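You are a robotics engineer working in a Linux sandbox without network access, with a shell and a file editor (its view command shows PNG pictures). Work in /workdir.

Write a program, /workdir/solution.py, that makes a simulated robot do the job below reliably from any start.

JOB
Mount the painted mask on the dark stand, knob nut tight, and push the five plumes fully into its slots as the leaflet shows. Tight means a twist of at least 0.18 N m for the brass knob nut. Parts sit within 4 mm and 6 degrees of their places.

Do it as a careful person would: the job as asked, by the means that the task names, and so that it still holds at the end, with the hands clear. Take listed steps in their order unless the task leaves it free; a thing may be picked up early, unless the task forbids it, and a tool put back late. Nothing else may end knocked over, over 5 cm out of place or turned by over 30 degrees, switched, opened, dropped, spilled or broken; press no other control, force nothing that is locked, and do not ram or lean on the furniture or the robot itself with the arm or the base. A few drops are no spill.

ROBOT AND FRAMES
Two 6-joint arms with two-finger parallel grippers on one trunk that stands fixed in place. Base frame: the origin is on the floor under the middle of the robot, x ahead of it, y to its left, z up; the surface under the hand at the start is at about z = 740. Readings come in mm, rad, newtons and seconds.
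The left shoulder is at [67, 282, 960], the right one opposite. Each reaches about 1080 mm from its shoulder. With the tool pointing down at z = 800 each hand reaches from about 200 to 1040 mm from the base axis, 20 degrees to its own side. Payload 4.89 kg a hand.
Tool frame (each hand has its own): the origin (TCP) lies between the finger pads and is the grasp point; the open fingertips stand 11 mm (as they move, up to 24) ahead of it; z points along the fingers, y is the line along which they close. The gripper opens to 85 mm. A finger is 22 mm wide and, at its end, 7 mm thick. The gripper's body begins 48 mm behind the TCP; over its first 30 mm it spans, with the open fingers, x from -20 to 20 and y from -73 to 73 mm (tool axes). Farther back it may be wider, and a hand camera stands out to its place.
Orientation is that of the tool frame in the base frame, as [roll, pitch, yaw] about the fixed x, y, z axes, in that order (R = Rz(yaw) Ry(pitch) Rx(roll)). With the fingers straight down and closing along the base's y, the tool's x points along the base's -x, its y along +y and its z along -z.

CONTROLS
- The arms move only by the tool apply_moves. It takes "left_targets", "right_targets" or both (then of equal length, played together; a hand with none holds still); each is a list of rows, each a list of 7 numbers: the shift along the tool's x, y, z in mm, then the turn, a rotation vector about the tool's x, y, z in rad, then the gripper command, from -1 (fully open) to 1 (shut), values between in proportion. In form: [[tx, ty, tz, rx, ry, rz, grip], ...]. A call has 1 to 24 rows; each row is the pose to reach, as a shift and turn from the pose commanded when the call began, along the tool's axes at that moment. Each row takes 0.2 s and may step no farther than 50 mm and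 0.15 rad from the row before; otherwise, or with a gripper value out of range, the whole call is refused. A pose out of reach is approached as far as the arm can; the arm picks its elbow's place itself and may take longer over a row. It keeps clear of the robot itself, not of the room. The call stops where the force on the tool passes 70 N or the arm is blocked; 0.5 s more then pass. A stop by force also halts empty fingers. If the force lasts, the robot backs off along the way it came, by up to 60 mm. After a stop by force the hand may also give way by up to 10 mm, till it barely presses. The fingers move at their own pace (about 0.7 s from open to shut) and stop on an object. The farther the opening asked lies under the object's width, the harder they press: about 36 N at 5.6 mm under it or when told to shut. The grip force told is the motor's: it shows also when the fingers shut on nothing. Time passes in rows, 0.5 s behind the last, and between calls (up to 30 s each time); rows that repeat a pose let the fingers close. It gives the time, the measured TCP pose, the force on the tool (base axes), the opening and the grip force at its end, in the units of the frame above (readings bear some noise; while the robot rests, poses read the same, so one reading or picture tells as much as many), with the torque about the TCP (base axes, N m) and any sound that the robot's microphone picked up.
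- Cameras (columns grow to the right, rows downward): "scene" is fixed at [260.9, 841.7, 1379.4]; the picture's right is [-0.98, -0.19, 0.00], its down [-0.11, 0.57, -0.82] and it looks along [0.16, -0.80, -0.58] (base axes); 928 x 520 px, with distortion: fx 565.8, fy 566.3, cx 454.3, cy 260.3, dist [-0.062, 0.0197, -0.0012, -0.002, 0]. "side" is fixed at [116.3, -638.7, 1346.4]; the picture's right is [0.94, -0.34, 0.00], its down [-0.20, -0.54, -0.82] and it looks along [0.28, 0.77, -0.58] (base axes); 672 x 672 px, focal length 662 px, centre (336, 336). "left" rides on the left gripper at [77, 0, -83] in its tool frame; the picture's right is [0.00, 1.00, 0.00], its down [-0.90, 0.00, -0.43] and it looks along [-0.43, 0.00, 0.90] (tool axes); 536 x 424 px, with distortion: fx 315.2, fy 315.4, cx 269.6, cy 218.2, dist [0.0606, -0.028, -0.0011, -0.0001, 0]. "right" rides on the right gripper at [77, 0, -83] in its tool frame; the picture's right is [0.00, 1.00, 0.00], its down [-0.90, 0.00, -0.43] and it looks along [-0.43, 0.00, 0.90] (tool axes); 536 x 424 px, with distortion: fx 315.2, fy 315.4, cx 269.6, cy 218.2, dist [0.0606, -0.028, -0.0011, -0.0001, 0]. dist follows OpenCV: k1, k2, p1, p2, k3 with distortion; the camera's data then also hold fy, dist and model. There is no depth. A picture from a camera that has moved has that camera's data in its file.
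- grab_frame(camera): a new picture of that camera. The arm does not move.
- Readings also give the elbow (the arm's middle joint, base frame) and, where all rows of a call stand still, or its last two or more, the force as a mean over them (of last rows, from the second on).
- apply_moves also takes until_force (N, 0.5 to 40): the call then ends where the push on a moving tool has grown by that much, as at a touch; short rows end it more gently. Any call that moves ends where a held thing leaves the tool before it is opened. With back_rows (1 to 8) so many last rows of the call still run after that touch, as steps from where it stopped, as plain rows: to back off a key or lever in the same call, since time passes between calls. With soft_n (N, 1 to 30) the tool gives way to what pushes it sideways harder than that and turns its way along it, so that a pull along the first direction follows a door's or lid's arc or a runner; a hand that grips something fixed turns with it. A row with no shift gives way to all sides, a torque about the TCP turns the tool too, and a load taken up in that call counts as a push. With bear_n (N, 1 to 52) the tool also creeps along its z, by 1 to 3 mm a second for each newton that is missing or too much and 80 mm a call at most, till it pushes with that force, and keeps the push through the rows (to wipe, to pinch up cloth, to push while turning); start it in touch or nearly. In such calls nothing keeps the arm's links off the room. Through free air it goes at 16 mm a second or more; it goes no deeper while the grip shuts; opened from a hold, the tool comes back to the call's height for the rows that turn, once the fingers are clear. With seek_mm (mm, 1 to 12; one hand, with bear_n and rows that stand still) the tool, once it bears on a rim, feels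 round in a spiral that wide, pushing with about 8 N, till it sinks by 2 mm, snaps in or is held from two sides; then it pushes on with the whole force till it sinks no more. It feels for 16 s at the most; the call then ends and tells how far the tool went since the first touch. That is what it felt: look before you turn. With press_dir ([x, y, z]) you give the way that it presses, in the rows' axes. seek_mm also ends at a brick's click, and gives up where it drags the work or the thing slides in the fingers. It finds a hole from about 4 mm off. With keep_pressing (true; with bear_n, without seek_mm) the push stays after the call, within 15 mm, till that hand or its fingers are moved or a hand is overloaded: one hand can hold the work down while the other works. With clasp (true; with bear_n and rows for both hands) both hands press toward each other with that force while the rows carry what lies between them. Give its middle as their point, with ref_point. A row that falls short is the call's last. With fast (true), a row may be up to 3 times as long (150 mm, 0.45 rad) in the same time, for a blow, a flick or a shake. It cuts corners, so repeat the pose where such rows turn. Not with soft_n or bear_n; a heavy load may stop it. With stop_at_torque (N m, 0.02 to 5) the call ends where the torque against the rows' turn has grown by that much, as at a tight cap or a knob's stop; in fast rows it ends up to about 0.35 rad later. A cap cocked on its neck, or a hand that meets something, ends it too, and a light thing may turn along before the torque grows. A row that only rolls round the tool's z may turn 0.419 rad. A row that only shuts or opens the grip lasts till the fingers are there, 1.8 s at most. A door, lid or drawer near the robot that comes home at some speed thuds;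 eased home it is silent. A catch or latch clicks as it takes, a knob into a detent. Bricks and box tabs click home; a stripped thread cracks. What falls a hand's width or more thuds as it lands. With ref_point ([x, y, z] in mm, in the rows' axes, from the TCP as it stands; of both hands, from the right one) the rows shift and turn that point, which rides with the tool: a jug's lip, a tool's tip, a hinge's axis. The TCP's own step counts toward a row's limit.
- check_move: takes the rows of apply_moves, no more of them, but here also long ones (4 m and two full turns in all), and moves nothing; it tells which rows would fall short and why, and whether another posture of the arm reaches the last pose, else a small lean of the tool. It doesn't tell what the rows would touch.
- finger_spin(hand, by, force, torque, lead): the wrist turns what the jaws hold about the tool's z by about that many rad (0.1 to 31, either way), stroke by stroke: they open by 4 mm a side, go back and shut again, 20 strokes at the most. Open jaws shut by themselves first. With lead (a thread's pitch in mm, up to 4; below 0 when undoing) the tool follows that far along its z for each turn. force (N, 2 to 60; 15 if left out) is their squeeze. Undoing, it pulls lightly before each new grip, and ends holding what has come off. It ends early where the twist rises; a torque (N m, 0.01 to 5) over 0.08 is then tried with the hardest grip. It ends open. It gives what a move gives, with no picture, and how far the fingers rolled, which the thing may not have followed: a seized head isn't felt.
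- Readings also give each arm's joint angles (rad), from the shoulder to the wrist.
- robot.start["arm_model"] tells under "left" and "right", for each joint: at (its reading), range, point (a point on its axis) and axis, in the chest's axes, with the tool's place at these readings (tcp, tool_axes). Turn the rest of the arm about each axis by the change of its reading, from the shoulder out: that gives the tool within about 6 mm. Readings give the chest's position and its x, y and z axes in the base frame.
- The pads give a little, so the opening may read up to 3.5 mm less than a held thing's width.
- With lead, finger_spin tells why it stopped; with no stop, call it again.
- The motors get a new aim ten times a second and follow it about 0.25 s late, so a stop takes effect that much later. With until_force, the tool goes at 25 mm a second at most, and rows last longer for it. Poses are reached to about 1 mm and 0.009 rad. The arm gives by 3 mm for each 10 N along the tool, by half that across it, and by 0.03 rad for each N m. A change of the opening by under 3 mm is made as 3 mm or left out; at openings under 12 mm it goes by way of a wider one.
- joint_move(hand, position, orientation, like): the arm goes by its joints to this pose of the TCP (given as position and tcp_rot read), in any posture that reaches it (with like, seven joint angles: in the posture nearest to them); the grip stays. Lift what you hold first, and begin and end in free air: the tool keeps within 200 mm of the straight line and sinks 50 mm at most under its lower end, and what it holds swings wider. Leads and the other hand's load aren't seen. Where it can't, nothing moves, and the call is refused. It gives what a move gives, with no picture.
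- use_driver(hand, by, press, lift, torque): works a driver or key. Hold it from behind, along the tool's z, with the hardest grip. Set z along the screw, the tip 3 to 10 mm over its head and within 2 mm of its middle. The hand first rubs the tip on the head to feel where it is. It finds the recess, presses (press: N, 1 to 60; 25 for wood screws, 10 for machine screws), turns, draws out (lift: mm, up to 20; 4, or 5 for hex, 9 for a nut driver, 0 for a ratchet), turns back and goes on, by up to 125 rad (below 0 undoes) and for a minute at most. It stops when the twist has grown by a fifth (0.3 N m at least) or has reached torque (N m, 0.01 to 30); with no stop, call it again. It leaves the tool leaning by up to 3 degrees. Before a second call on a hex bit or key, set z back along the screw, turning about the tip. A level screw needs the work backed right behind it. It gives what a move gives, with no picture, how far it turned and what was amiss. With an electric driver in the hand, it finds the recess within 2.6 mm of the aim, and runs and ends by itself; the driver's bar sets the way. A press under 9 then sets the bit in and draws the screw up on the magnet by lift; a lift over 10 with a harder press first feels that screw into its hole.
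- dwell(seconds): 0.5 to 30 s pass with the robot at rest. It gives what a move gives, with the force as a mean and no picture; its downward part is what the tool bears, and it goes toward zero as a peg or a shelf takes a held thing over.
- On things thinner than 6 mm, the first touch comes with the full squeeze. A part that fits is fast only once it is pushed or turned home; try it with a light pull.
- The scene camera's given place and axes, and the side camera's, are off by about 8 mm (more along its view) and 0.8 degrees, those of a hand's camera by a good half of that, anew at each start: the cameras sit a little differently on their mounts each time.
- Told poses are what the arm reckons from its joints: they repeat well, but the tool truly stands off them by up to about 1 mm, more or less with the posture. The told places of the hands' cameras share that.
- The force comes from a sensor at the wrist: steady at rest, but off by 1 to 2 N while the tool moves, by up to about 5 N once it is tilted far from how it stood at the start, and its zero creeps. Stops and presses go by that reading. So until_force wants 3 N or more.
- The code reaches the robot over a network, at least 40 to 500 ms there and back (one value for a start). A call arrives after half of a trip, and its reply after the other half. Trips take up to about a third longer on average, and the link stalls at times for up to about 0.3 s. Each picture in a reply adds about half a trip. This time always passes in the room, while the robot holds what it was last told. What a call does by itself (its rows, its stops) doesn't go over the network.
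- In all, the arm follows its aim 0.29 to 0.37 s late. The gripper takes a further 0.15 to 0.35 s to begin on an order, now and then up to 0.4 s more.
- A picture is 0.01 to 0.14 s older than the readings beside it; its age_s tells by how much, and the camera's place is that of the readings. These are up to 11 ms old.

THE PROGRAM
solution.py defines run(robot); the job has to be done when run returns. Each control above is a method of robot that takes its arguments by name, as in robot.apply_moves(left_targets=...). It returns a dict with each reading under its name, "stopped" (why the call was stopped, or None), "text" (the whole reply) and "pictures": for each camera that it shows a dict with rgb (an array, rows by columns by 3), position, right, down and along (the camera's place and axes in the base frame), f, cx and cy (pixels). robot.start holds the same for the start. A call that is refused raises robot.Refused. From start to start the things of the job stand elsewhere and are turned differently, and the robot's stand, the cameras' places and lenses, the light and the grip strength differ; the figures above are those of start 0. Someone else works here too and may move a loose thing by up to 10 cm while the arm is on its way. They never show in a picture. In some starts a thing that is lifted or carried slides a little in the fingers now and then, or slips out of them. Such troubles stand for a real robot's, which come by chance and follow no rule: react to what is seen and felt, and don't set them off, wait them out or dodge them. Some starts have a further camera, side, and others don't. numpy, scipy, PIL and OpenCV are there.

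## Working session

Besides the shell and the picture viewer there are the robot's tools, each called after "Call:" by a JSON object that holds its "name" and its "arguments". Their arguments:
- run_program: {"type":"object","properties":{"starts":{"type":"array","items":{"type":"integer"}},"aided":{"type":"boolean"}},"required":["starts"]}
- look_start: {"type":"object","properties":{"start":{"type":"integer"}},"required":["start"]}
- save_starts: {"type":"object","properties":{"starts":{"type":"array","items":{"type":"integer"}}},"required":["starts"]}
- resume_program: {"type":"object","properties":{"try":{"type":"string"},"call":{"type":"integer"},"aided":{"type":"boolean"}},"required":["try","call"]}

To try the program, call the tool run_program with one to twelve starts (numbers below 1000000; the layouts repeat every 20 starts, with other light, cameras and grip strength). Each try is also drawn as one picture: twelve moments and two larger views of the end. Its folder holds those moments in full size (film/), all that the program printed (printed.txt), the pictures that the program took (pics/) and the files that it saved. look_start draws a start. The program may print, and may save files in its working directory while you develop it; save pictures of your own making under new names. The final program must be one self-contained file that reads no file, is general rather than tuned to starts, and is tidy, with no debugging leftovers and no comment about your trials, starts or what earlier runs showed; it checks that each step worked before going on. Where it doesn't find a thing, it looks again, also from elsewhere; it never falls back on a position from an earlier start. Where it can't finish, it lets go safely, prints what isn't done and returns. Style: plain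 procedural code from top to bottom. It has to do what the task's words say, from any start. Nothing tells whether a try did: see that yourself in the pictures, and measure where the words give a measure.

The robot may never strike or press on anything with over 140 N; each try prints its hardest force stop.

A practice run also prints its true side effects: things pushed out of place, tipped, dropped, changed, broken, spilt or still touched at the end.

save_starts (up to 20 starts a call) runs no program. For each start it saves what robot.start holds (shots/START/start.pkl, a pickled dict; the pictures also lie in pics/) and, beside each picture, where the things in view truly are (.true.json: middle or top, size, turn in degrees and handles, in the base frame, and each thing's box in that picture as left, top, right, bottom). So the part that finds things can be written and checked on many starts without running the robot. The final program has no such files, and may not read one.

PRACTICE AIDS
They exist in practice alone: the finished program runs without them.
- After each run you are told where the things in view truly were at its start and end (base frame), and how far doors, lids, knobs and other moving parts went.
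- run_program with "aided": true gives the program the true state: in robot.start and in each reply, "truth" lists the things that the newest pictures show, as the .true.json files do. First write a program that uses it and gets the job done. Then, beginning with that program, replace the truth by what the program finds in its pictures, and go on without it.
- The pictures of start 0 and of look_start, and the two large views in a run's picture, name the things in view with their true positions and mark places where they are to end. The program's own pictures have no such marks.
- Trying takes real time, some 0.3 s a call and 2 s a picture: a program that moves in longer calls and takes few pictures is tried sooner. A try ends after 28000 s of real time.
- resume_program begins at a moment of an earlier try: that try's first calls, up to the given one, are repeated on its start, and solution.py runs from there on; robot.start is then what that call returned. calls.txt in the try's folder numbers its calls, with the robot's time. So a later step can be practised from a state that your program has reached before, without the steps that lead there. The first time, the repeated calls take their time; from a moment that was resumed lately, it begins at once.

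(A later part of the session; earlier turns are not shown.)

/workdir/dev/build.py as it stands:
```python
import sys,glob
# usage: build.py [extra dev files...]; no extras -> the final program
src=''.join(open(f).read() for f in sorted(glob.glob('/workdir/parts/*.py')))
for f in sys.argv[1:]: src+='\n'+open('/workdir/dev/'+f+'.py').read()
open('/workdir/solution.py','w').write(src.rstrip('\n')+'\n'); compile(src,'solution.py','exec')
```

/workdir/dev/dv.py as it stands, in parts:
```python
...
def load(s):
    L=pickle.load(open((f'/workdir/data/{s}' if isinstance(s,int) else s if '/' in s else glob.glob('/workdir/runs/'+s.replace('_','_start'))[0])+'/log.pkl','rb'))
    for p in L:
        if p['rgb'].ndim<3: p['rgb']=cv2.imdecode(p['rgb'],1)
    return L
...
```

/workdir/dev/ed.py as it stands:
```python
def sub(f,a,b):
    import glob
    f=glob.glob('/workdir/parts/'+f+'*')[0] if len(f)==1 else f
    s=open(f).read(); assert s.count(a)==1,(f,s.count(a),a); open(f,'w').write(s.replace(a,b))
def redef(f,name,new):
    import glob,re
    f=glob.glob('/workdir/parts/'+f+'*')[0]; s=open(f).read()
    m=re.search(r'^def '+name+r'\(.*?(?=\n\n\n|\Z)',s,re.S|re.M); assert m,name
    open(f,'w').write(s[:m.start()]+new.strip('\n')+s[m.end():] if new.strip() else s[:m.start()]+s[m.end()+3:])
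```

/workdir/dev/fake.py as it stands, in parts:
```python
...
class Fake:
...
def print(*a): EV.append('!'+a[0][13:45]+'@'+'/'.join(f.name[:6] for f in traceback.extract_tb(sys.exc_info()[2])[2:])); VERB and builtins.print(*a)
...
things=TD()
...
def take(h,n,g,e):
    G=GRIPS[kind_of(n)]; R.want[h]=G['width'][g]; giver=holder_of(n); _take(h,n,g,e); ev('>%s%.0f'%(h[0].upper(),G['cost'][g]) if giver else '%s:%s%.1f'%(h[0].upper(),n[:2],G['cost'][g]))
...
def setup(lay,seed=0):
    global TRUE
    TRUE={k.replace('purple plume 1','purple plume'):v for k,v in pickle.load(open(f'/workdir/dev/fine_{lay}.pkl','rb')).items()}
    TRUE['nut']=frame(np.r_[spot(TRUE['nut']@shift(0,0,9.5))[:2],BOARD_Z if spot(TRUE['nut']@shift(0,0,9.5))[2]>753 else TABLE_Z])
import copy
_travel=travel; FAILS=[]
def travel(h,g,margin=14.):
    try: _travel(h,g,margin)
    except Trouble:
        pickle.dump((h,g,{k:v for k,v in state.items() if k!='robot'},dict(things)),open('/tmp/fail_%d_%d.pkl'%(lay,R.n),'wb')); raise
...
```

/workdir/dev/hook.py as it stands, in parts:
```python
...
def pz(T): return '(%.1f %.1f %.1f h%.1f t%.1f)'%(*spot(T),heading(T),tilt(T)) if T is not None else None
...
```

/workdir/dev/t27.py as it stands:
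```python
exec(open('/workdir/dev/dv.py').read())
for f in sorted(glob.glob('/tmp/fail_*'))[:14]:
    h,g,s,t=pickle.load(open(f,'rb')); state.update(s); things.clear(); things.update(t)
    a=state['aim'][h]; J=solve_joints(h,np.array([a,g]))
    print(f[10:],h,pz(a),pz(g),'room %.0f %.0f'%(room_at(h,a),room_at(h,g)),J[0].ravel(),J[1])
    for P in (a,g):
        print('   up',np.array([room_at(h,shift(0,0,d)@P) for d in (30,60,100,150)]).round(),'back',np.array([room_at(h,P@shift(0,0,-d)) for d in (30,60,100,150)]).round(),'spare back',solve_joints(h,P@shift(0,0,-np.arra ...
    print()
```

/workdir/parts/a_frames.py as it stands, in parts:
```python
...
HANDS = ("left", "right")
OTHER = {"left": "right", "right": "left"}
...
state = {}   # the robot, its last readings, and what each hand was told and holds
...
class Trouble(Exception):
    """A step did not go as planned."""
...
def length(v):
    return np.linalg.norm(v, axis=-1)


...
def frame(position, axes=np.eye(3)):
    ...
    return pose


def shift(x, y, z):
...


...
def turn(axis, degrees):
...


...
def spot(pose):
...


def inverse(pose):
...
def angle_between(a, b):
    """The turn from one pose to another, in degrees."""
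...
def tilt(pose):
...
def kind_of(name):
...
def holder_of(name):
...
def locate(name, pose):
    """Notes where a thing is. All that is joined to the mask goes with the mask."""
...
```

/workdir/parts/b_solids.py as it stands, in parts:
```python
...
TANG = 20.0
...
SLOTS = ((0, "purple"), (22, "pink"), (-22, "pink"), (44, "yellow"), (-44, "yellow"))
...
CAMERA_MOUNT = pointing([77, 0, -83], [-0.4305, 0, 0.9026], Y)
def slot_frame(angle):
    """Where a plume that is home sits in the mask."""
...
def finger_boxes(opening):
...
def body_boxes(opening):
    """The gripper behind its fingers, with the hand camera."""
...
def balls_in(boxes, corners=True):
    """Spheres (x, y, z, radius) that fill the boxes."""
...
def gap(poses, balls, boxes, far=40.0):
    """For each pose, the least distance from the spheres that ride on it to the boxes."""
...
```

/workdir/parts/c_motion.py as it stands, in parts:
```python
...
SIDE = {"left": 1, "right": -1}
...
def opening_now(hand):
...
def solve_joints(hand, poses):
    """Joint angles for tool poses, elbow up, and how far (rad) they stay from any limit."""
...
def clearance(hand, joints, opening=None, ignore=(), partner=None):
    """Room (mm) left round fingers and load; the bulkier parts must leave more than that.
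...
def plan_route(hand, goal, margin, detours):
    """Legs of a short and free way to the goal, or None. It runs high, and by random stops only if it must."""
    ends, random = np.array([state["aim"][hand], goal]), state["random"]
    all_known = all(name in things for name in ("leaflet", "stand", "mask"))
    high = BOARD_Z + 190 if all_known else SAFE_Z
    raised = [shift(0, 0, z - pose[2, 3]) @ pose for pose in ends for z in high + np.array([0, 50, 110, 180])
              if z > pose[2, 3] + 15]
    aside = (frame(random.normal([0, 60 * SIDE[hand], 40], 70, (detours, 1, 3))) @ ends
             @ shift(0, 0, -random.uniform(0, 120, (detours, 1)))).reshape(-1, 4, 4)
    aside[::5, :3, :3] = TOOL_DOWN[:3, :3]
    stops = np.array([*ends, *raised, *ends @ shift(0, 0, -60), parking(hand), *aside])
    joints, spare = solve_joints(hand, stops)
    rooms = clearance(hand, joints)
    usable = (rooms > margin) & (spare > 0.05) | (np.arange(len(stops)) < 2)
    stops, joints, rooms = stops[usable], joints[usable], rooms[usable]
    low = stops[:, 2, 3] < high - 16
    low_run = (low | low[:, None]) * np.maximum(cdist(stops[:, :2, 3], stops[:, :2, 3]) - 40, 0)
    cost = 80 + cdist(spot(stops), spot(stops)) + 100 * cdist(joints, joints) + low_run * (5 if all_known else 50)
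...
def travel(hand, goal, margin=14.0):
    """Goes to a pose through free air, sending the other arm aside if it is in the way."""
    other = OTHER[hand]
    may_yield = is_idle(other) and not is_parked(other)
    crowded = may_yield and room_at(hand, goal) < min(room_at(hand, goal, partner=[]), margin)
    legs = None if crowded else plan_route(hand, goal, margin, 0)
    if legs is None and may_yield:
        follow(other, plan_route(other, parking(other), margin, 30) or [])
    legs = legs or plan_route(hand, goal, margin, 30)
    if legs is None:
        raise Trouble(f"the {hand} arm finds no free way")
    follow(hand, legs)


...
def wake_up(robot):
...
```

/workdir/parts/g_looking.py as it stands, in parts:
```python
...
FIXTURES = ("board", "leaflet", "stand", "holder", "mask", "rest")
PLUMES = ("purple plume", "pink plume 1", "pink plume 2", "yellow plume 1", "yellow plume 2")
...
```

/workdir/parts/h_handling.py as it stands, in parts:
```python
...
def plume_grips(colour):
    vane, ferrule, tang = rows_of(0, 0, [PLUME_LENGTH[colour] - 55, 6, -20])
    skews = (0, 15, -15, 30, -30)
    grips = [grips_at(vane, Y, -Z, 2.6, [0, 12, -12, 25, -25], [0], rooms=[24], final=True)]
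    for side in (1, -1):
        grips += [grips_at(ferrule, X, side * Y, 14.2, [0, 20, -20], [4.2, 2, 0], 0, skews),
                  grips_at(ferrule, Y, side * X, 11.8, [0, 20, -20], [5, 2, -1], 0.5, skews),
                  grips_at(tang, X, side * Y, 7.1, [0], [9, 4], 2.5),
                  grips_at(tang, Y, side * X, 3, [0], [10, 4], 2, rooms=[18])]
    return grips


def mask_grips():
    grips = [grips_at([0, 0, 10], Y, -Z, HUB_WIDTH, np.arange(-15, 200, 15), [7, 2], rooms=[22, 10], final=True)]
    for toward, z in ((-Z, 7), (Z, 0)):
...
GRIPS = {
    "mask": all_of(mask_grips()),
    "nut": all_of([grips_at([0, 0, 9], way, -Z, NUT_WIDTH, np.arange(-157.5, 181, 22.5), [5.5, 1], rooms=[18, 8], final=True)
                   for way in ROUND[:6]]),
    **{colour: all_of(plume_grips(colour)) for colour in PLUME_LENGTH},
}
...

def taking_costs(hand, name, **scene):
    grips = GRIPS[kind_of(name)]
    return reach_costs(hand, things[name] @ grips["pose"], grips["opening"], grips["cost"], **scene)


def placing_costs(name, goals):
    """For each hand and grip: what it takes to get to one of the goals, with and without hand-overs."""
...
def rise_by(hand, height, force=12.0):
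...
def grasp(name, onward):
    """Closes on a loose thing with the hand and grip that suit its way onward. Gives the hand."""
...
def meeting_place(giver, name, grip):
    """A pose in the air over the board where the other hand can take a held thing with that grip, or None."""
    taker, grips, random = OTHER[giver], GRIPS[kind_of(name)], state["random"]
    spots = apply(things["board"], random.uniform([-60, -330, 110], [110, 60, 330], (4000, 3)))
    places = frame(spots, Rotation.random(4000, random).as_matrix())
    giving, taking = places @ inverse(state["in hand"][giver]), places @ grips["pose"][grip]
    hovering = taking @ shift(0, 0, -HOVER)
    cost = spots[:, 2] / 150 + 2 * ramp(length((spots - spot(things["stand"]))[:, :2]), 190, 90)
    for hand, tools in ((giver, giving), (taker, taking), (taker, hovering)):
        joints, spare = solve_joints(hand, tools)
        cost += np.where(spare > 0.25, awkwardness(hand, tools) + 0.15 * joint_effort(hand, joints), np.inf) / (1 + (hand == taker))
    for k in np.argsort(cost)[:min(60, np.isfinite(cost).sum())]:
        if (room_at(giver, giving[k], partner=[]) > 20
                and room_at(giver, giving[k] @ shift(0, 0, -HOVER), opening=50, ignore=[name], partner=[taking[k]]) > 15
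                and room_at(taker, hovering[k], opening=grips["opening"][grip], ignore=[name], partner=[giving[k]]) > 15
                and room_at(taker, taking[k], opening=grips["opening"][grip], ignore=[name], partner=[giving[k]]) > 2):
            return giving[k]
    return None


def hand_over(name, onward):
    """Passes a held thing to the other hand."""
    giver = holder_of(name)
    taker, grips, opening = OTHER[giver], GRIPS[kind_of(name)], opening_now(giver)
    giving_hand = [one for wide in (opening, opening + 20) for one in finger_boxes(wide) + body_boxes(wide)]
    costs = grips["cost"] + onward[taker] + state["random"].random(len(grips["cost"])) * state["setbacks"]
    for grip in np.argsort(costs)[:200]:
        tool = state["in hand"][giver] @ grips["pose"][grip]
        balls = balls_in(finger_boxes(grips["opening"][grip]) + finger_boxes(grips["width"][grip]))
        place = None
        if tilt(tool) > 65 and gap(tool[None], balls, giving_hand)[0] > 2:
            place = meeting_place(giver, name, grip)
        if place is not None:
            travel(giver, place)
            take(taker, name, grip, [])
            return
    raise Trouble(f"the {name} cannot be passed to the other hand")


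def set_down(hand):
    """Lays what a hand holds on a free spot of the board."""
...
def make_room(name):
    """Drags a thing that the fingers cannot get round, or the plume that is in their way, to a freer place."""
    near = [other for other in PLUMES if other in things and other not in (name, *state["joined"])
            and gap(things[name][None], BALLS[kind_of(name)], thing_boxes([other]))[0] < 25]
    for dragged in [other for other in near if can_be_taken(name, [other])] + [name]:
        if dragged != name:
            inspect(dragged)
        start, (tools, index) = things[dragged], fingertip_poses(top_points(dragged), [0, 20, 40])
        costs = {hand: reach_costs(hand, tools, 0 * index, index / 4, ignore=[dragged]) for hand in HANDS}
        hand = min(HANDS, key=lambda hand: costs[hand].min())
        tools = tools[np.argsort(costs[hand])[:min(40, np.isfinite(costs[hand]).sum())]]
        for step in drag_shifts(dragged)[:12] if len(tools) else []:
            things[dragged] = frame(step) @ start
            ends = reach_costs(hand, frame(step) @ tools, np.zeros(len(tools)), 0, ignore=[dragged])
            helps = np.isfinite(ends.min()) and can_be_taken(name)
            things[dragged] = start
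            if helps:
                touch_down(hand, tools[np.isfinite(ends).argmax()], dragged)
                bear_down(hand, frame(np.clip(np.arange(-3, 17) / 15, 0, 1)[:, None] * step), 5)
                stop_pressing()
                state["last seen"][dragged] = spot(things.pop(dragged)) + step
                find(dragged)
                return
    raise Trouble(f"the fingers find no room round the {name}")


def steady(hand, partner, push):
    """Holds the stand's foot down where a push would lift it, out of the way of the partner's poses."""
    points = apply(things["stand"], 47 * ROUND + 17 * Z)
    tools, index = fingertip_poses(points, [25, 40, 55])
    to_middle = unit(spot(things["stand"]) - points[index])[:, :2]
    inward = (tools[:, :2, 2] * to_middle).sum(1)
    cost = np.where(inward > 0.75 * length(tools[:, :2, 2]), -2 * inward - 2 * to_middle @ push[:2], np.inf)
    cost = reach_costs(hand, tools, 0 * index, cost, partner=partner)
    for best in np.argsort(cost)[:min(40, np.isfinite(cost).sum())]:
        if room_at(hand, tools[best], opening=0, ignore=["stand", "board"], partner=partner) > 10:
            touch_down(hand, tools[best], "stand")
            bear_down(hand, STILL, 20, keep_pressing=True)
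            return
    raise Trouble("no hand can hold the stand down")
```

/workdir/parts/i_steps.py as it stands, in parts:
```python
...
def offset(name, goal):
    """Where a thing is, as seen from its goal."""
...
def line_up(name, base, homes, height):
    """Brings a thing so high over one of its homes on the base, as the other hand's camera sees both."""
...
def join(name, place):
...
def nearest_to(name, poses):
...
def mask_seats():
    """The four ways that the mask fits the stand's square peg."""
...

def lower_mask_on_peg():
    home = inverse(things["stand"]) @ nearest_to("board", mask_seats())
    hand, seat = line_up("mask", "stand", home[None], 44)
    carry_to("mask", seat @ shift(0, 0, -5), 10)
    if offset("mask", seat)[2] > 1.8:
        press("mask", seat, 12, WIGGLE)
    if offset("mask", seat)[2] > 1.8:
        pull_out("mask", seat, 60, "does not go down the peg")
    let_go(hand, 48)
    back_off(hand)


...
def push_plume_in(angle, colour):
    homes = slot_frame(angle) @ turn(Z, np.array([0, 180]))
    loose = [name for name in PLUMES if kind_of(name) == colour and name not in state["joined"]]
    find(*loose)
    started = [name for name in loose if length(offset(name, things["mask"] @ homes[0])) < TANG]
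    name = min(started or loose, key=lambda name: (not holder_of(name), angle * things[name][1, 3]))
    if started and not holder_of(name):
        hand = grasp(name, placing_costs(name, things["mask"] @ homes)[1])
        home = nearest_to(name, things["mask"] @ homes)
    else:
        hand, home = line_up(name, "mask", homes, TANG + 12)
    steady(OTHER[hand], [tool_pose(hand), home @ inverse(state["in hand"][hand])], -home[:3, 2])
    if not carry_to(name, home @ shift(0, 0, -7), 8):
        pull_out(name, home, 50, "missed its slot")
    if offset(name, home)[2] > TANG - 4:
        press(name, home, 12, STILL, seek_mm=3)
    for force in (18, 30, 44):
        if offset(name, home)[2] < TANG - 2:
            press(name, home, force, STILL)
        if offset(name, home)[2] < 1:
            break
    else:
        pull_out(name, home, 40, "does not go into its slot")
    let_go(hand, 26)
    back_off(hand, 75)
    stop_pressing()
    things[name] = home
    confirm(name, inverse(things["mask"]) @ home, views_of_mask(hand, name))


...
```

```bash
cd /workdir && export OMP_NUM_THREADS=1 OPENBLAS_NUM_THREADS=1 && tail -2 /tmp/f2.txt | cut -c1-400; python3 dev/t27.py; cat > dev/t28.py <<'E'
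__name__='x'; exec(open('/workdir/dev/fake.py').read())
for lay in range(19):
    setup(lay); R=Fake(lay); wake_up(R); things.update(TRUE); locate('mask',nearest_to('board',mask_seats()))
    out=[]
    for n,(a,c) in zip(PLUMES,SLOTS):
        d=placing_costs(n,things['mask']@slot_frame(a)@turn(Z,np.array([0,180])))[1]; out+=['%.1f'%min(d[h].min() for h in HANDS)]; join(n,slot_frame(a))
    T=things['mask']@slot_frame(-44)@GRIPS['yellow']['settled'][[0,6,8]]; J,sp=solve_joints('left',T@shift(0,0,-50))
    builtins.print(lay,pz(things['mask']),*out,J[0],sp,clearance('left',J,26,ignore=[n],partner=[]))
builtins.print(state['range']['left'].T)
E
python3 dev/t28.py
```

```text
L15 yaw11 t2590 n864 cpu371 L:ma0.0|L:nu0.0|s-49|R:pu0.6|>L0|s-49|DRAGye20|L:pi0.0|>R0|s-19|R:pi0.0|>L0|s41|L:ye0.3|!yellow plume 2 cannot be passed @line_u/fetch/hand_o|!yellow plume 2 cannot be passed @line_u/fetch/hand_o|!yellow plume 2 cannot be passed @line_u/fetch/hand_o|L:ye0.6|>R0|s-49|DRAGye20|DRAGye20|DRAGye20|DRAGye20|!fingers find no room round the y@line_u/fetch/grasp|DRAGye0|DRAGye0|
L16 yaw-17 t1420 n455 cpu134 L:ma0.0|R:nu0.0|s-47|R:pu1.4|>L0|s-47|L:pi1.1|>R0|s-47|DRAGpi20|R:pi1.4|>L0|s13|L:ye1.4|>R0|s-47|L:ye0.0|!yellow plume 1 cannot be passed @line_u/fetch/hand_o|!yellow plume 1 cannot be passed @line_u/fetch/hand_o|!yellow plume 1 cannot be passed @line_u/fetch/hand_o|L:ye0.0|!yellow plume 1 cannot be passed @line_u/fetch/hand_o|!yellow plume 1 cannot be passed @line_u/f
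11_51.pkl right (323.8 265.3 824.1 h-90.0 t157.5) (402.3 138.1 974.1 h92.6 t157.5) room 15 40 [ 1.08  0.95  0.95  1.55  1.75 -0.46  0.7   0.3   1.78  2.33  1.26  2.26] [0.6  0.79]
   up [12.  9.  7.  6.] back [14. 13. 15. 12.] spare back [ 0.4 -0.2]   up [40. 40. 40. 40.] back [40. 40. 40. 40.] spare back [0.83 0.88]
7_323.pkl right (294.4 61.7 823.3 h134.1 t163.2) (449.4 -286.7 929.5 h-143.3 t120.1) room 11 40 [ 1.    0.42  1.99  2.39  1.86  1.79 -0.58 -0.06  2.41  1.74  0.66 -1.84] [0.87 0.36]
   up [-2. -2.  0. -1.] back [-2. -2.  6. -1.] spare back [0.89 0.89]   up [40. 40. 40. 40.] back [40. 40. 40. 40.] spare back [0.44 0.57]
0 (438.0 160.6 861.0 h-10.4 t0.0) -0.6 0.6 -1.0 0.9 -0.8 [-0.43 -0.16  2.26  1.59  0.97  0.8 ] [0.61 0.53 0.62] [30.2  33.75 13.25]
1 (480.6 130.6 861.0 h-18.0 t0.0) -0.4 0.5 -0.8 0.8 -0.6 [-0.28  0.05  2.07  1.62  0.96  0.82] [0.66 0.5  0.78] [30.2  33.75 13.25]
2 (416.3 177.7 861.0 h-27.5 t0.0) -0.7 0.7 -1.1 1.0 -0.9 [-0.37  0.01  2.08  1.45  1.1   0.56] [0.79 0.7  0.7 ] [30.2  33.75 13.25]
3 (493.0 188.4 861.0 h12.1 t0.0) -0.7 0.8 -1.0 1.0 -0.7 [-0.53 -0.31  2.42  1.82  0.85  1.14] [0.44 0.35 0.57] [30.2  33.75 13.25]
4 (482.2 186.3 861.0 h10.4 t0.0) -0.7 0.7 -0.9 1.0 -0.7 [-0.53 -0.32  2.42  1.78  0.86  1.1 ] [0.44 0.37 0.56] [30.2  33.75 13.25]
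5 (447.6 110.2 861.0 h-13.3 t0.0) -0.3 0.4 -0.7 0.6 -0.5 [-0.28 -0.09  2.22  1.69  0.92  0.91] [0.62 0.45 0.68] [30.2  33.75 13.25]
6 (375.9 106.5 861.0 h-37.4 t0.0) -0.4 0.4 -0.7 0.7 -0.5 [-0.17  0.03  2.06  1.47  1.08  0.59] [0.78 0.68 0.72] [30.2  33.75 13.25]
7 (427.9 61.2 861.0 h-45.9 t0.0) -0.2 0.3 -0.5 0.6 -0.2 [-0.01  0.25  1.79  1.44  1.07  0.6 ] [0.77 0.65 0.94] [30.2  33.75 13.25]
8 (481.2 168.1 861.0 h27.9 t0.0) -0.6 0.7 -0.8 1.0 -0.1 [-0.48 -0.6   2.64  2.05  0.8   1.59] [0.22 0.11 0.48] [30.2  33.   13.25]
9 (287.9 160.5 861.0 h23.2 t0.0) -0.6 0.6 0.3 0.9 inf [-1.33 -1.46  2.53  0.41  1.14  0.49] [-0.28 -0.28 -0.09] [-124.91  -55.52   13.25]
10 (471.1 137.1 861.0 h-20.9 t0.0) -0.5 0.5 -0.9 0.8 -0.7 [-0.29  0.06  2.05  1.58  0.99  0.76] [0.69 0.54 0.78] [30.2  33.75 13.25]
11 (401.9 146.8 861.0 h2.6 t0.0) -0.5 0.5 -0.8 0.8 -0.6 [-0.52 -0.49  2.48  1.57  0.91  0.95] [0.38 0.35 0.48] [30.2  33.75 13.25]
12 (534.0 167.7 861.0 h7.0 t0.0) -0.6 0.7 -0.9 0.9 -0.7 [-0.41 -0.12  2.29  1.91  0.84  1.19] [0.54 0.29 0.69] [30.2  33.75 13.25]
13 (435.2 214.6 861.0 h6.7 t0.0) -0.8 0.9 -1.1 1.1 -1.0 [-0.69 -0.41  2.43  1.53  0.95  0.84] [0.43 0.43 0.5 ] [30.2  33.75 13.25]
14 (528.8 56.5 861.0 h-44.3 t0.0) -0.2 0.3 -0.4 0.6 -0.1 [-0.01  0.46  1.51  1.37  1.06  0.63] [0.76 0.62 1.01] [30.2  33.75 13.25]
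15 (285.6 147.6 861.0 h11.3 t0.0) -0.5 0.5 0.1 0.8 inf [-1.54 -1.43  2.52  0.34  1.41  0.16] [-0.28 -0.28 -0.01] [-87.75 -63.16  13.25]
16 (433.9 124.5 861.0 h-17.2 t0.0) -0.4 0.5 -0.8 0.7 -0.6 [-0.3  -0.08  2.19  1.61  0.96  0.81] [0.66 0.52 0.67] [30.2  33.75 13.25]
17 (400.6 54.4 861.0 h-35.7 t0.0) -0.1 0.2 -0.4 0.5 -0.2 [-0.06  0.09  2.01  1.55  1.    0.73] [0.7  0.56 0.8 ] [30.2  33.75 13.25]
18 (298.9 182.6 861.0 h4.5 t0.0) -0.7 0.7 0.4 0.9 inf [-1.11 -1.    2.55  0.86  1.21  0.4 ] [-0.08  0.06  0.02] [-81.85 -94.13  13.25]
[[-2.97 -1.66  0.03 -1.15 -2.97 -3.05]
 [ 2.97  1.95  2.86  4.76  2.97  3.05]]
```

```bash
cd /workdir && python3 - <<'E'
import json,glob
for s in range(20):
    seen={}
    for f in glob.glob(f'shots/{s}/pics/*.true.json')+glob.glob(f'shots/{s}/*.true.json'):
        d=json.load(open(f)); 
        for t in (d if isinstance(d,list) else d.get('things',d.get('truth'))):
            seen[t['name']]=t
    if s==0: print({k:v for k,v in seen.items() if 'stand' in k})
    print(s,[(k.split()[-1],[round(x) for x in (v.get('middle') or v.get('top'))[:2]],v.get('turn')) for k,v in sorted(seen.items()) if k.split()[-1] in('stand','board','mask','leaflet')])
E
```

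```text
{'dark mask stand': {'name': 'dark mask stand', 'centre': [439.0, 160.0, 821.0], 'size': [124.0, 124.0, 144.0], 'yaw': -90.0, 'tilt': 0, 'foot_top_z': [749.0, 893.0], 'box': [85, -2, 184, 33]}}Traceback (most recent call last):
  File "<stdin>", line 9, in <module>
TypeError: 'NoneType' object is not subscriptable
```

```bash
cd /workdir && python3 - <<'E'
import json,glob
for s in range(20):
    seen={}
    for f in glob.glob(f'shots/{s}/pics/*.true.json')+glob.glob(f'shots/{s}/*.true.json'):
        d=json.load(open(f)); 
        for t in (d if isinstance(d,list) else d.get('things',d.get('truth'))):
            seen[t['name']]=t
    print(s,*['%s %d %d %s;'%(k.split()[-1],*v['centre'][:2],v.get('yaw')) for k,v in sorted(seen.items()) if k.split()[-1] in('stand','board','mask')])
E
```

```text
0 stand 439 160 -90.0; mask 402 395 -90.0; board 404 160 -90.0;
1 stand 482 130 50.0; mask 484 371 -88.0; board 495 136 -88.0;
2 stand 417 177 -108.0; mask 456 453 -92.0; board 448 218 -92.0;
3 stand 494 188 85.0; mask 439 453 -88.0; board 449 218 -88.0;
4 stand 484 185 -88.0; mask 438 419 -88.0; board 449 184 -88.0;
5 stand 449 108 22.0; mask 459 350 -91.0; board 456 115 -91.0;
6 stand 378 107 -37.0; mask 453 356 -90.0; board 456 121 -90.0;
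7 stand 429 60 -92.0; mask 399 296 -92.0; board 394 61 -92.0;
8 stand 481 168 -172.0; mask 484 416 -88.0; board 495 182 -88.0;
9 stand 289 160 -68.0; mask 386 399 -91.0; board 384 164 -91.0;
10 stand 472 134 -89.0; mask 430 368 -89.0; board 437 134 -89.0;
11 stand 403 147 168.0; mask 462 332 -91.0; board 459 97 -91.0;
12 stand 534 168 -89.0; mask 495 403 -89.0; board 499 168 -89.0;
13 stand 436 213 -91.0; mask 403 449 -91.0; board 401 214 -91.0;
14 stand 529 55 -92.0; mask 502 291 -92.0; board 494 56 -92.0;
15 stand 286 146 75.0; mask 403 375 -90.0; board 405 140 -90.0;
16 stand 435 123 -19.0; mask 437 401 -88.0; board 446 167 -88.0;
17 stand 402 54 57.0; mask 408 317 -91.0; board 404 82 -91.0;
18 stand 300 182 -35.0; mask 399 430 -91.0; board 397 195 -91.0;
19 stand 687 169 -91.0; mask 655 404 -91.0; board 652 169 -91.0;
```

```bash
cd /workdir && export OMP_NUM_THREADS=1 OPENBLAS_NUM_THREADS=1 && cat > dev/t28.py <<'E'
__name__='x'; exec(open('/workdir/dev/fake.py').read())
lay=9; setup(lay); R=Fake(lay); wake_up(R); things.update({k:TRUE[k] for k in FIXTURES})
for x,y in ((270,100),(270,200),(288,160),(300,182),(300,240),(330,160),(330,240),(370,200)):
    row=''
    for yaw in range(-180,180,15):
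        things['stand']=shift(x,y,749)@turn(Z,yaw); locate('mask',mask_seats()[0]); ok=[]
        for n,(a,c) in list(zip(PLUMES,SLOTS))[1:]:
            d=placing_costs(n,things['mask']@slot_frame(a)[None])[1]; ok.append(min(d[h].min() for h in HANDS))
        row+=('|' if yaw%90==0 else '')+('%d'%max(ok) if np.isfinite(max(ok)) else '.')
    builtins.print(x,y,row)
E
python3 dev/t28.py
```

```text
270 100 |001111|0..000|111000|000000
270 200 |11....|2..111|.....1|011100
288 160 |00....|111100|....11|010000
300 182 |01....|211110|.....1|011000
300 240 |11....|221111|......|011111
330 160 |0111.1|011100|01.111|010000
330 240 |11....|221111|......|011111
370 200 |11111.|011111|111.11|011000
```

```bash
cd /workdir && export OMP_NUM_THREADS=1 OPENBLAS_NUM_THREADS=1 && cat > /tmp/e2.py <<'E'
exec(open('dev/ed.py').read())
sub('c','''    aside = (frame(random.normal([0, 60 * SIDE[hand], 40], 70, (detours, 1, 3))) @ ends
             @ shift(0, 0, -random.uniform(0, 120, (detours, 1)))).reshape(-1, 4, 4)
''','''    far = np.geomspace(90, 15, detours)[:, None]
    aside = (frame(far[..., None] * random.normal([0, 0.7 * SIDE[hand], 0.6], 1, (detours, 1, 3))) @ ends
             @ shift(0, 0, -far * random.uniform(0, 1.5, (detours, 1)))).reshape(-1, 4, 4)
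''')
sub('c','''    legs = legs or plan_route(hand, goal, margin, 30)
''','''    legs = legs or plan_route(hand, goal, margin, 30) or plan_route(hand, goal, margin / 3, 60)
''')
redef('h','hand_over','''
def hand_over(name, onward):
    """Passes a held thing to the other hand."""
    giver = holder_of(name)
    taker, grips, opening = OTHER[giver], GRIPS[kind_of(name)], opening_now(giver)
    giving_hand = [one for wide in (opening, opening + 20) for one in finger_boxes(wide) + body_boxes(wide)]
    tools = state["in hand"][giver] @ grips["pose"]
    costs = grips["cost"] + onward[taker] + state["random"].random(len(tools)) * state["setbacks"]
    costs[(tilt(tools) < 65) | (angle_between(grips["pose"], grips["settled"]) > 1)] = np.inf
    for wide in np.unique([grips["opening"], grips["width"]]):
        some = np.flatnonzero((grips["opening"] == wide) | (grips["width"] == wide))
        costs[some[gap(tools[some], balls_in(finger_boxes(wide)), giving_hand) < 1.5]] = np.inf
    for grip in cheapest(costs, 25):
        place = meeting_place(giver, name, grip)
        if place is not None:
            travel(giver, place)
            take(taker, name, grip, [])
            return
    raise Trouble(f"the {name} cannot be passed to the other hand")
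''')
sub('h','for k in np.argsort(cost)[:min(60, np.isfinite(cost).sum())]:','for k in cheapest(cost, 40):')
sub('h','tools = tools[np.argsort(costs[hand])[:min(40, np.isfinite(costs[hand]).sum())]]','tools = tools[cheapest(costs[hand], 40)]')
sub('h','for best in np.argsort(cost)[:min(40, np.isfinite(cost).sum())]:','for best in cheapest(cost, 40):')
sub('h','def taking_costs(','''def cheapest(costs, count):
    return np.argsort(costs)[:min(count, np.isfinite(costs).sum())]


def taking_costs(''')
sub('h','55, 6, -20])','55, 6, -21])')
redef('h','fetch','''
def lift(hand):
    """Raises a load that was just grasped, as far as gives it more room."""
    heights = np.array([45, 32, 20, 10])
    rooms = clearance(hand, solve_joints(hand, shift(0, 0, heights) @ state["aim"][hand])[0])
    if rise_by(hand, heights[np.minimum(rooms, 8).argmax()]):
        raise Trouble(f"the {state['held'][hand]} is caught on something")


def fetch(name, goals):
    """Gets a thing into a hand in such a way that it can be put at one of the goals. Gives the hand."""
    onward, direct = placing_costs(name, goals)
    if not np.isfinite(np.min(list(direct.values()))):
        raise Trouble(f"the place of the {name} is out of reach")
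    if not holder_of(name):
        lift(grasp(name, onward))
    for _ in range(4):
        hand = holder_of(name)
        if np.isfinite(direct[hand][state["grip"][hand]]):
            return hand
        hand_over(name, onward)
    raise Trouble(f"no grip suits the place of the {name}")
''')
sub('i','''def lower_mask_on_peg():
    home = inverse(things["stand"]) @ nearest_to("board", mask_seats())
    hand, seat = line_up("mask", "stand", home[None], 44)
''','''def best_seat():
    """The seat on which the mask faces the front best, of those that leave its outer slots in reach."""
    seats = sorted(mask_seats(), key=lambda seat: angle_between(seat, things["board"]))
    outer = [turn(Z, play) @ slot_frame(angle)[None] for play in (5, -5) for angle, _ in SLOTS[-2:]]
    for seat in seats:
        if all(np.isfinite(np.min(list(placing_costs(PLUMES[-1], seat @ slot)[1].values()))) for slot in outer):
            return seat
    return seats[0]


def lower_mask_on_peg():
    hand, seat = line_up("mask", "stand", inverse(things["stand"]) @ best_seat()[None], 44)
''')
sub('i','turn(Z, play) @ slot_frame(angle)[None] for play in','turn(Z, slack) @ slot_frame(angle)[None] for slack in')
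sub('dev/fake.py',"import copy\n","""    TRUE['stand']=frame(spot(TRUE['stand']))@turn(Z,[-90,50,-108,85,-88,22,-37,-92,-172,-68,-89,168,-89,-91,-92,75,-19,57,-35][lay])
import copy
""")
E
python3 /tmp/e2.py; python3 dev/build.py hook; rm -f /tmp/fail_*; (timeout 570 python3 dev/fake.py "[9,12,7,4]" > /tmp/f1.txt &  timeout 570 python3 dev/fake.py "[15,18,11,16]" > /tmp/f2.txt; wait); cut -c1-600 /tmp/f1.txt /tmp/f2.txt
```

```text
L9 yaw22 t933 n262 cpu65 L:ma0.0|L:nu1.5|s-68|R:pu0.0|>L0|s-68|DRAGpi0|R:pi0.0|>L0|s-128|R:pi0.0|>L0|s-38|!place of the yellow plume 1 is o@line_u/fetch|!place of the yellow plume 1 is o@line_u/fetch|!place of the yellow plume 1 is o@line_u/fetch|!place of the yellow plume 1 is o@line_u/fetch|!place of the yellow plume 1 is o@line_u/fetch|!place of the yellow plume 1 is o@line_u/fetch|!place of the yellow plume 1 is o@line_u/fetch|!place of the yellow plume 1 is o@line_u/fetch|!h a yellow plume into the slot a@|!h a yellow plume into the slot a@|!ck the whole.@
L12 yaw1 t1381 n438 cpu112 L:ma0.0|L:nu0.0|s-59|R:pu0.0|>L0|s-59|L:pi0.6|>R0|s-29|DRAGpi20|R:pi2.4|>L0|s1|L:ye0.0|>R0|s-59|DRAGye20|L:ye0.6|>R2|>L0|s1
L7 yaw-2 t1291 n416 cpu164 L:ma0.0|L:nu0.0|s-62|R:pu0.0|>L0|s-62|L:pi0.0|>R0|s-62|DRAGpi20|R:pi1.4|>L0|s28|L:ye0.6|>R0|s-62|R:ye0.6|>L0|s58
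L4 yaw2 t1286 n402 cpu149 L:ma0.0|L:nu1.5|s-58|R:pu0.6|>L0|s-58|L:pi0.9|>R2|>L0|>R0|s-28|R:pi0.6|>L0|s2|L:ye0.0|>R0|s-58|R:ye1.4|>L0|s2
L15 yaw-15 t1277 n395 cpu152 L:ma0.0|L:nu0.0|s-75|R:pu0.6|>L0|s-75|DRAGye20|L:pi0.0|>R0|s-45|R:pi0.0|>L0|s45|L:ye0.3|>R2|>L0|>R0|s-75|R:ye0.0|>L0|s45
L18 yaw-35 t1180 n361 cpu83 L:ma0.0|L:nu1.5|s-65|R:pu0.6|>L0|s-65|DRAGpi20|L:pi0.6|>R0|s-65|R:pi0.0|>L0|s-5|L:ye1.8|>R0|s-95|R:ye0.0|>L0|s25
L11 yaw-12 t1391 n443 cpu129 L:ma0.0|L:nu0.0|s-72|DRAGpu20|R:pu2.0|>L0|s-72|DRAGpi20|L:pi0.0|>R0|s-42|DRAGpi20|R:pi2.4|>L0|s18|L:ye0.6|>R0|s-72|DRAGye20|R:ye3.8|>L0|s18
L16 yaw-19 t1313 n411 cpu145 L:ma0.0|R:nu0.0|s-49|R:pu1.4|>L0|s-49|L:pi1.1|>R0|s-49|DRAGpi20|R:pi1.4|>L0|s11|L:ye1.4|>R0|s-49|L:ye0.0|>R2|>L0|s11
```

```bash
cd /workdir && export OMP_NUM_THREADS=1 OPENBLAS_NUM_THREADS=1 && cat > /tmp/e2.py <<'E'
exec(open('dev/ed.py').read())
redef('i','best_seat','''
def slots_in_reach(seat):
    """Whether the hands could put the outer plumes into a mask on this seat."""
    as_they_are = dict(things)
    things.update({name: seat @ slot_frame(angle) for name, (angle, _) in zip(PLUMES, SLOTS)})
    costs = [np.min(list(placing_costs(name, things[name][None])[1].values())) for name in PLUMES[-2:]]
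    things.clear()
    things.update(as_they_are)
    return np.isfinite(costs).all()


def best_seat():
    """The seat on which the mask faces the front best, of those that leave its slots well in reach."""
    seats = sorted(mask_seats(), key=lambda seat: angle_between(seat, things["board"]))
    return next((seat for seat in seats if all(map(slots_in_reach, seat @ turn(Z, np.array([5, -5]))))), seats[0])
''')
sub('h','''[0], [10, 4], 2, rooms=[18])]
    return grips
''','''[0], [10, 4], 2, rooms=[18])]
    for some in grips:
        camera_over_tip = spot(some["pose"] @ CAMERA_MOUNT)[:, 2] > 100
        some["cost"] += 3 * camera_over_tip * ~some["final"]
    return grips
''')
sub('i','(not holder_of(name), angle * things[name][1, 3]))','(not holder_of(name), -slot[1, 2] * things[name][1, 3]))')
sub('i','''    started = [name for name in loose if length(offset(name, things["mask"] @ homes[0])) < TANG]
''','''    slot = things["mask"] @ homes[0]
    started = [name for name in loose if length(offset(name, slot)) < TANG]
''')
E
python3 /tmp/e2.py; python3 dev/build.py hook; (timeout 570 python3 dev/fake.py "[9]" > /tmp/f1.txt &  timeout 570 python3 dev/fake.py "[15]" > /tmp/f2.txt; wait); cut -c1-600 /tmp/f1.txt /tmp/f2.txt
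```

```text
L9 yaw22 t1118 n338 cpu91 L:ma0.0|L:nu1.5|s-38|R:pu0.0|>L0|s-38|DRAGpi0|L:pi0.0|>R0|s-8|R:pi0.0|>L0|s52|DRAGye0|L:ye2.4|>R0|s-38|!place of the yellow plume 2 is o@line_u/fetch|!place of the yellow plume 2 is o@line_u/fetch|!place of the yellow plume 2 is o@line_u/fetch|!place of the yellow plume 2 is o@line_u/fetch|!place of the yellow plume 2 is o@line_u/fetch|!place of the yellow plume 2 is o@line_u/fetch|!place of the yellow plume 2 is o@line_u/fetch|!place of the yellow plume 2 is o@line_u/fetch|!h a yellow plume into the slot a@|!ck the whole.@
L15 yaw-15 t1227 n375 cpu91 L:ma0.0|L:nu0.0|s-75|R:pu0.6|>L0|s-75|DRAGye20|L:pi0.0|>R0|s-45|R:pi0.0|>L0|s45|L:ye0.3|>R0|s-75|R:ye0.0|>L0|s45
```

Call:
{"name": "run_program", "arguments": {"starts": [21,23,32]}}

```text
start 21: the program ran to its end; ended at 2267 s after 884 calls; force stops 0; side effects: none; picture: runs/012_start21/film.png
truly, at the start (base frame, mm): dark mask stand middle [482.0, 130.0, 821.0], turned 50.0 degrees; painted festival mask middle [484.0, 371.0, 818.0], turned -88.0 degrees; yellow plume middle [345.0, 84.0, 750.0], turned 61.0 degrees; pink plume middle [577.0, 20.0, 753.0], turned -29.0 degrees; purple plume middle [554.0, 73.0, 753.0], turned -29.0 degrees; pink plume middle [579.0, -127.0, 753.0], turned 151.0 degrees; yellow plume middle [429.0, -141.0, 754.0], turned -31.0 degrees; brass knob nut middle [347.0, 256.0, 758.0], turned 57.0 degrees; pale mask rest middle [500.0, 372.0, 801.0], turned -88.0 degrees; plume holder middle [496.0, -119.0, 762.0], turned -88.0 degrees; plume project board middle [495.0, 136.0, 744.0], turned -88.0 degrees; plume leaflet middle [807.0, 222.0, 873.0], turned -95.0 degrees
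truly, at the end (base frame, mm): dark mask stand middle [481.0, 135.0, 821.0], turned 46.0 degrees; painted festival mask middle [458.0, 157.0, 850.0], turned -134.0 degrees; yellow plume middle [346.0, 86.0, 750.0], turned 61.0 degrees; pink plume middle [472.0, 193.0, 931.0], turned 47.0 degrees; purple plume middle [448.0, 167.0, 944.0], turned 46.0 degrees; pink plume middle [423.0, 141.0, 932.0], turned 46.0 degrees; yellow plume middle [405.0, 121.0, 906.0], turned -132.0 degrees; brass knob nut middle [481.0, 135.0, 890.0], turned 101.0 degrees; blue gem packet middle [420.0, -595.0, 748.0], turned -84.0 degrees; purple ribbon reel middle [515.0, -600.0, 748.0], turned -90.0 degrees; pale mask rest middle [500.0, 374.0, 801.0], turned -87.0 degrees
c89 Trouble: the nut is not where it was.
c205 Trouble: the rest is not where it was.
c318 Trouble: the rest is not where it was.
c359 Trouble: the rest is not where it was.
c398 Trouble: the rest is not where it was.
c468 Trouble: the fingers met something on their way to the pink plume 1.
c488 Trouble: the rest is not where it was.
c507 Trouble: the rest is not where it was.
c691 Trouble: the rest is not where it was.
c705 Trouble: the rest is not where it was.
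c709 Trouble: the holder is not where it was.
c763 Trouble: the rest is not where it was.
c768 Trouble: the holder is not where it was.
c824 Trouble: the rest is not where it was.
c868 Trouble: the rest is not where it was.
c882 Trouble: the rest is not where it was.
c884 Not done: push a yellow plume into the slot at 44 degrees.
c884 Not done: push a yellow plume into the slot at -44 degrees.
c884 Not done: check the whole.

start 23: the program ran to its end; ended at 2174 s after 928 calls; force stops 0; side effects: none; picture: runs/012_start23/film.png
truly, at the start (base frame, mm): dark mask stand middle [494.0, 188.0, 821.0], turned 85.0 degrees; painted festival mask middle [439.0, 453.0, 818.0], turned -88.0 degrees; yellow plume middle [402.0, -170.0, 754.0], turned -120.0 degrees; pink plume middle [355.0, -78.0, 753.0], turned -33.0 degrees; purple plume middle [370.0, 76.0, 753.0], turned -159.0 degrees; pink plume middle [315.0, 239.0, 753.0], turned 31.0 degrees; yellow plume middle [339.0, -19.0, 754.0], turned 119.0 degrees; brass knob nut middle [309.0, 429.0, 758.0], turned 78.0 degrees; plume holder middle [448.0, -37.0, 762.0], turned -88.0 degrees; plume leaflet middle [775.0, 140.0, 873.0], turned -86.0 degrees; pale mask rest middle [454.0, 454.0, 801.0], turned -88.0 degrees; plume project board middle [449.0, 218.0, 744.0], turned -88.0 degrees
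truly, at the end (base frame, mm): dark mask stand middle [494.0, 191.0, 821.0], turned 87.0 degrees; painted festival mask middle [462.0, 193.0, 850.0], turned -93.0 degrees; yellow plume middle [444.0, 132.0, 906.0], turned 85.0 degrees; pink plume middle [445.0, 159.0, 931.0], turned -94.0 degrees; purple plume middle [447.0, 194.0, 944.0], turned -95.0 degrees; pink plume middle [449.0, 230.0, 931.0], turned -94.0 degrees; yellow plume middle [450.0, 257.0, 906.0], turned -93.0 degrees; brass knob nut middle [494.0, 191.0, 890.0], turned 77.0 degrees; pale mask rest middle [454.0, 456.0, 801.0], turned -88.0 degrees; purple ribbon reel middle [465.0, -550.0, 748.0], turned -90.0 degrees; blue gem packet middle [370.0, -545.0, 748.0], turned -84.0 degrees
c437 Trouble: the fingers met something on their way to the yellow plume 1.
c508 Trouble: the nut is not where it was.
c568 Trouble: the nut is nowhere to be seen.
c629 Trouble: the nut is nowhere to be seen.
c687 Trouble: the nut is nowhere to be seen.
c745 Trouble: the nut is nowhere to be seen.
c805 Trouble: the nut is nowhere to be seen.
c865 Trouble: the nut is nowhere to be seen.
c926 Trouble: the nut is nowhere to be seen.
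c928 Not done: tighten the nut.
c928 Not done: check the whole.

start 32: the program ran to its end; ended at 746 s after 320 calls; force stops 0; side effects: none; picture: runs/012_start32/film.png
truly, at the start (base frame, mm): dark mask stand middle [534.0, 168.0, 821.0], turned -89.0 degrees; painted festival mask middle [495.0, 403.0, 818.0], turned -89.0 degrees; yellow plume middle [415.0, 217.0, 754.0], turned -23.0 degrees; pink plume middle [438.0, 117.0, 753.0], turned -136.0 degrees; purple plume middle [366.0, 128.0, 753.0], turned -148.0 degrees; pink plume middle [472.0, -341.0, 744.0], turned 3.0 degrees; yellow plume middle [385.0, 5.0, 754.0], turned -17.0 degrees; brass knob nut middle [350.0, 353.0, 758.0], turned -111.0 degrees; pale mask rest middle [511.0, 403.0, 801.0], turned -89.0 degrees; plume holder middle [491.0, -87.0, 762.0], turned -89.0 degrees; plume leaflet middle [834.0, 94.0, 873.0], turned -94.0 degrees; plume project board middle [499.0, 168.0, 744.0], turned -89.0 degrees
truly, at the end (base frame, mm): dark mask stand middle [517.0, 251.0, 821.0], turned -93.0 degrees; painted festival mask middle [548.0, 249.0, 849.0], turned 87.0 degrees; yellow plume middle [384.0, 324.0, 754.0], turned 175.0 degrees; pink plume middle [438.0, 117.0, 753.0], turned -136.0 degrees; purple plume middle [366.0, 128.0, 753.0], turned -148.0 degrees; pink plume middle [472.0, -341.0, 744.0], turned 3.0 degrees; yellow plume middle [385.0, 5.0, 754.0], turned -17.0 degrees; brass knob nut middle [430.0, 267.0, 763.0], turned -124.0 degrees; blue gem packet middle [420.0, -595.0, 748.0], turned -84.0 degrees; purple ribbon reel middle [515.0, -600.0, 748.0], turned -90.0 degrees; pale mask rest middle [511.0, 403.0, 801.0], turned -89.0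 degrees
c41 Trouble: the stand is not where it was.
c85 Trouble: the mask does not go down the peg.
c173 Trouble: the nut is not where it was.
c188 Trouble: the nut does not look as it should.
c214 Trouble: the fingers did not close on the nut as planned.
c238 Trouble: the fingers did not close on the nut as planned.
c258 Trouble: the fingers did not close on the nut as planned.
c276 Trouble: the fingers did not close on the nut as planned.
c295 Trouble: the fingers did not close on the nut as planned.
c316 Trouble: the fingers did not close on the nut as planned.
c320 Not done: tighten the nut.
c320 Not done: push a purple plume into the slot at 0 degrees.
c320 Not done: push a pink plume into the slot at 22 degrees.
c320 Not done: push a pink plume into the slot at -22 degrees.
c320 Not done: push a yellow plume into the slot at 44 degrees.
c320 Not done: push a yellow plume into the slot at -44 degrees.
c320 Not done: check the whole.
```

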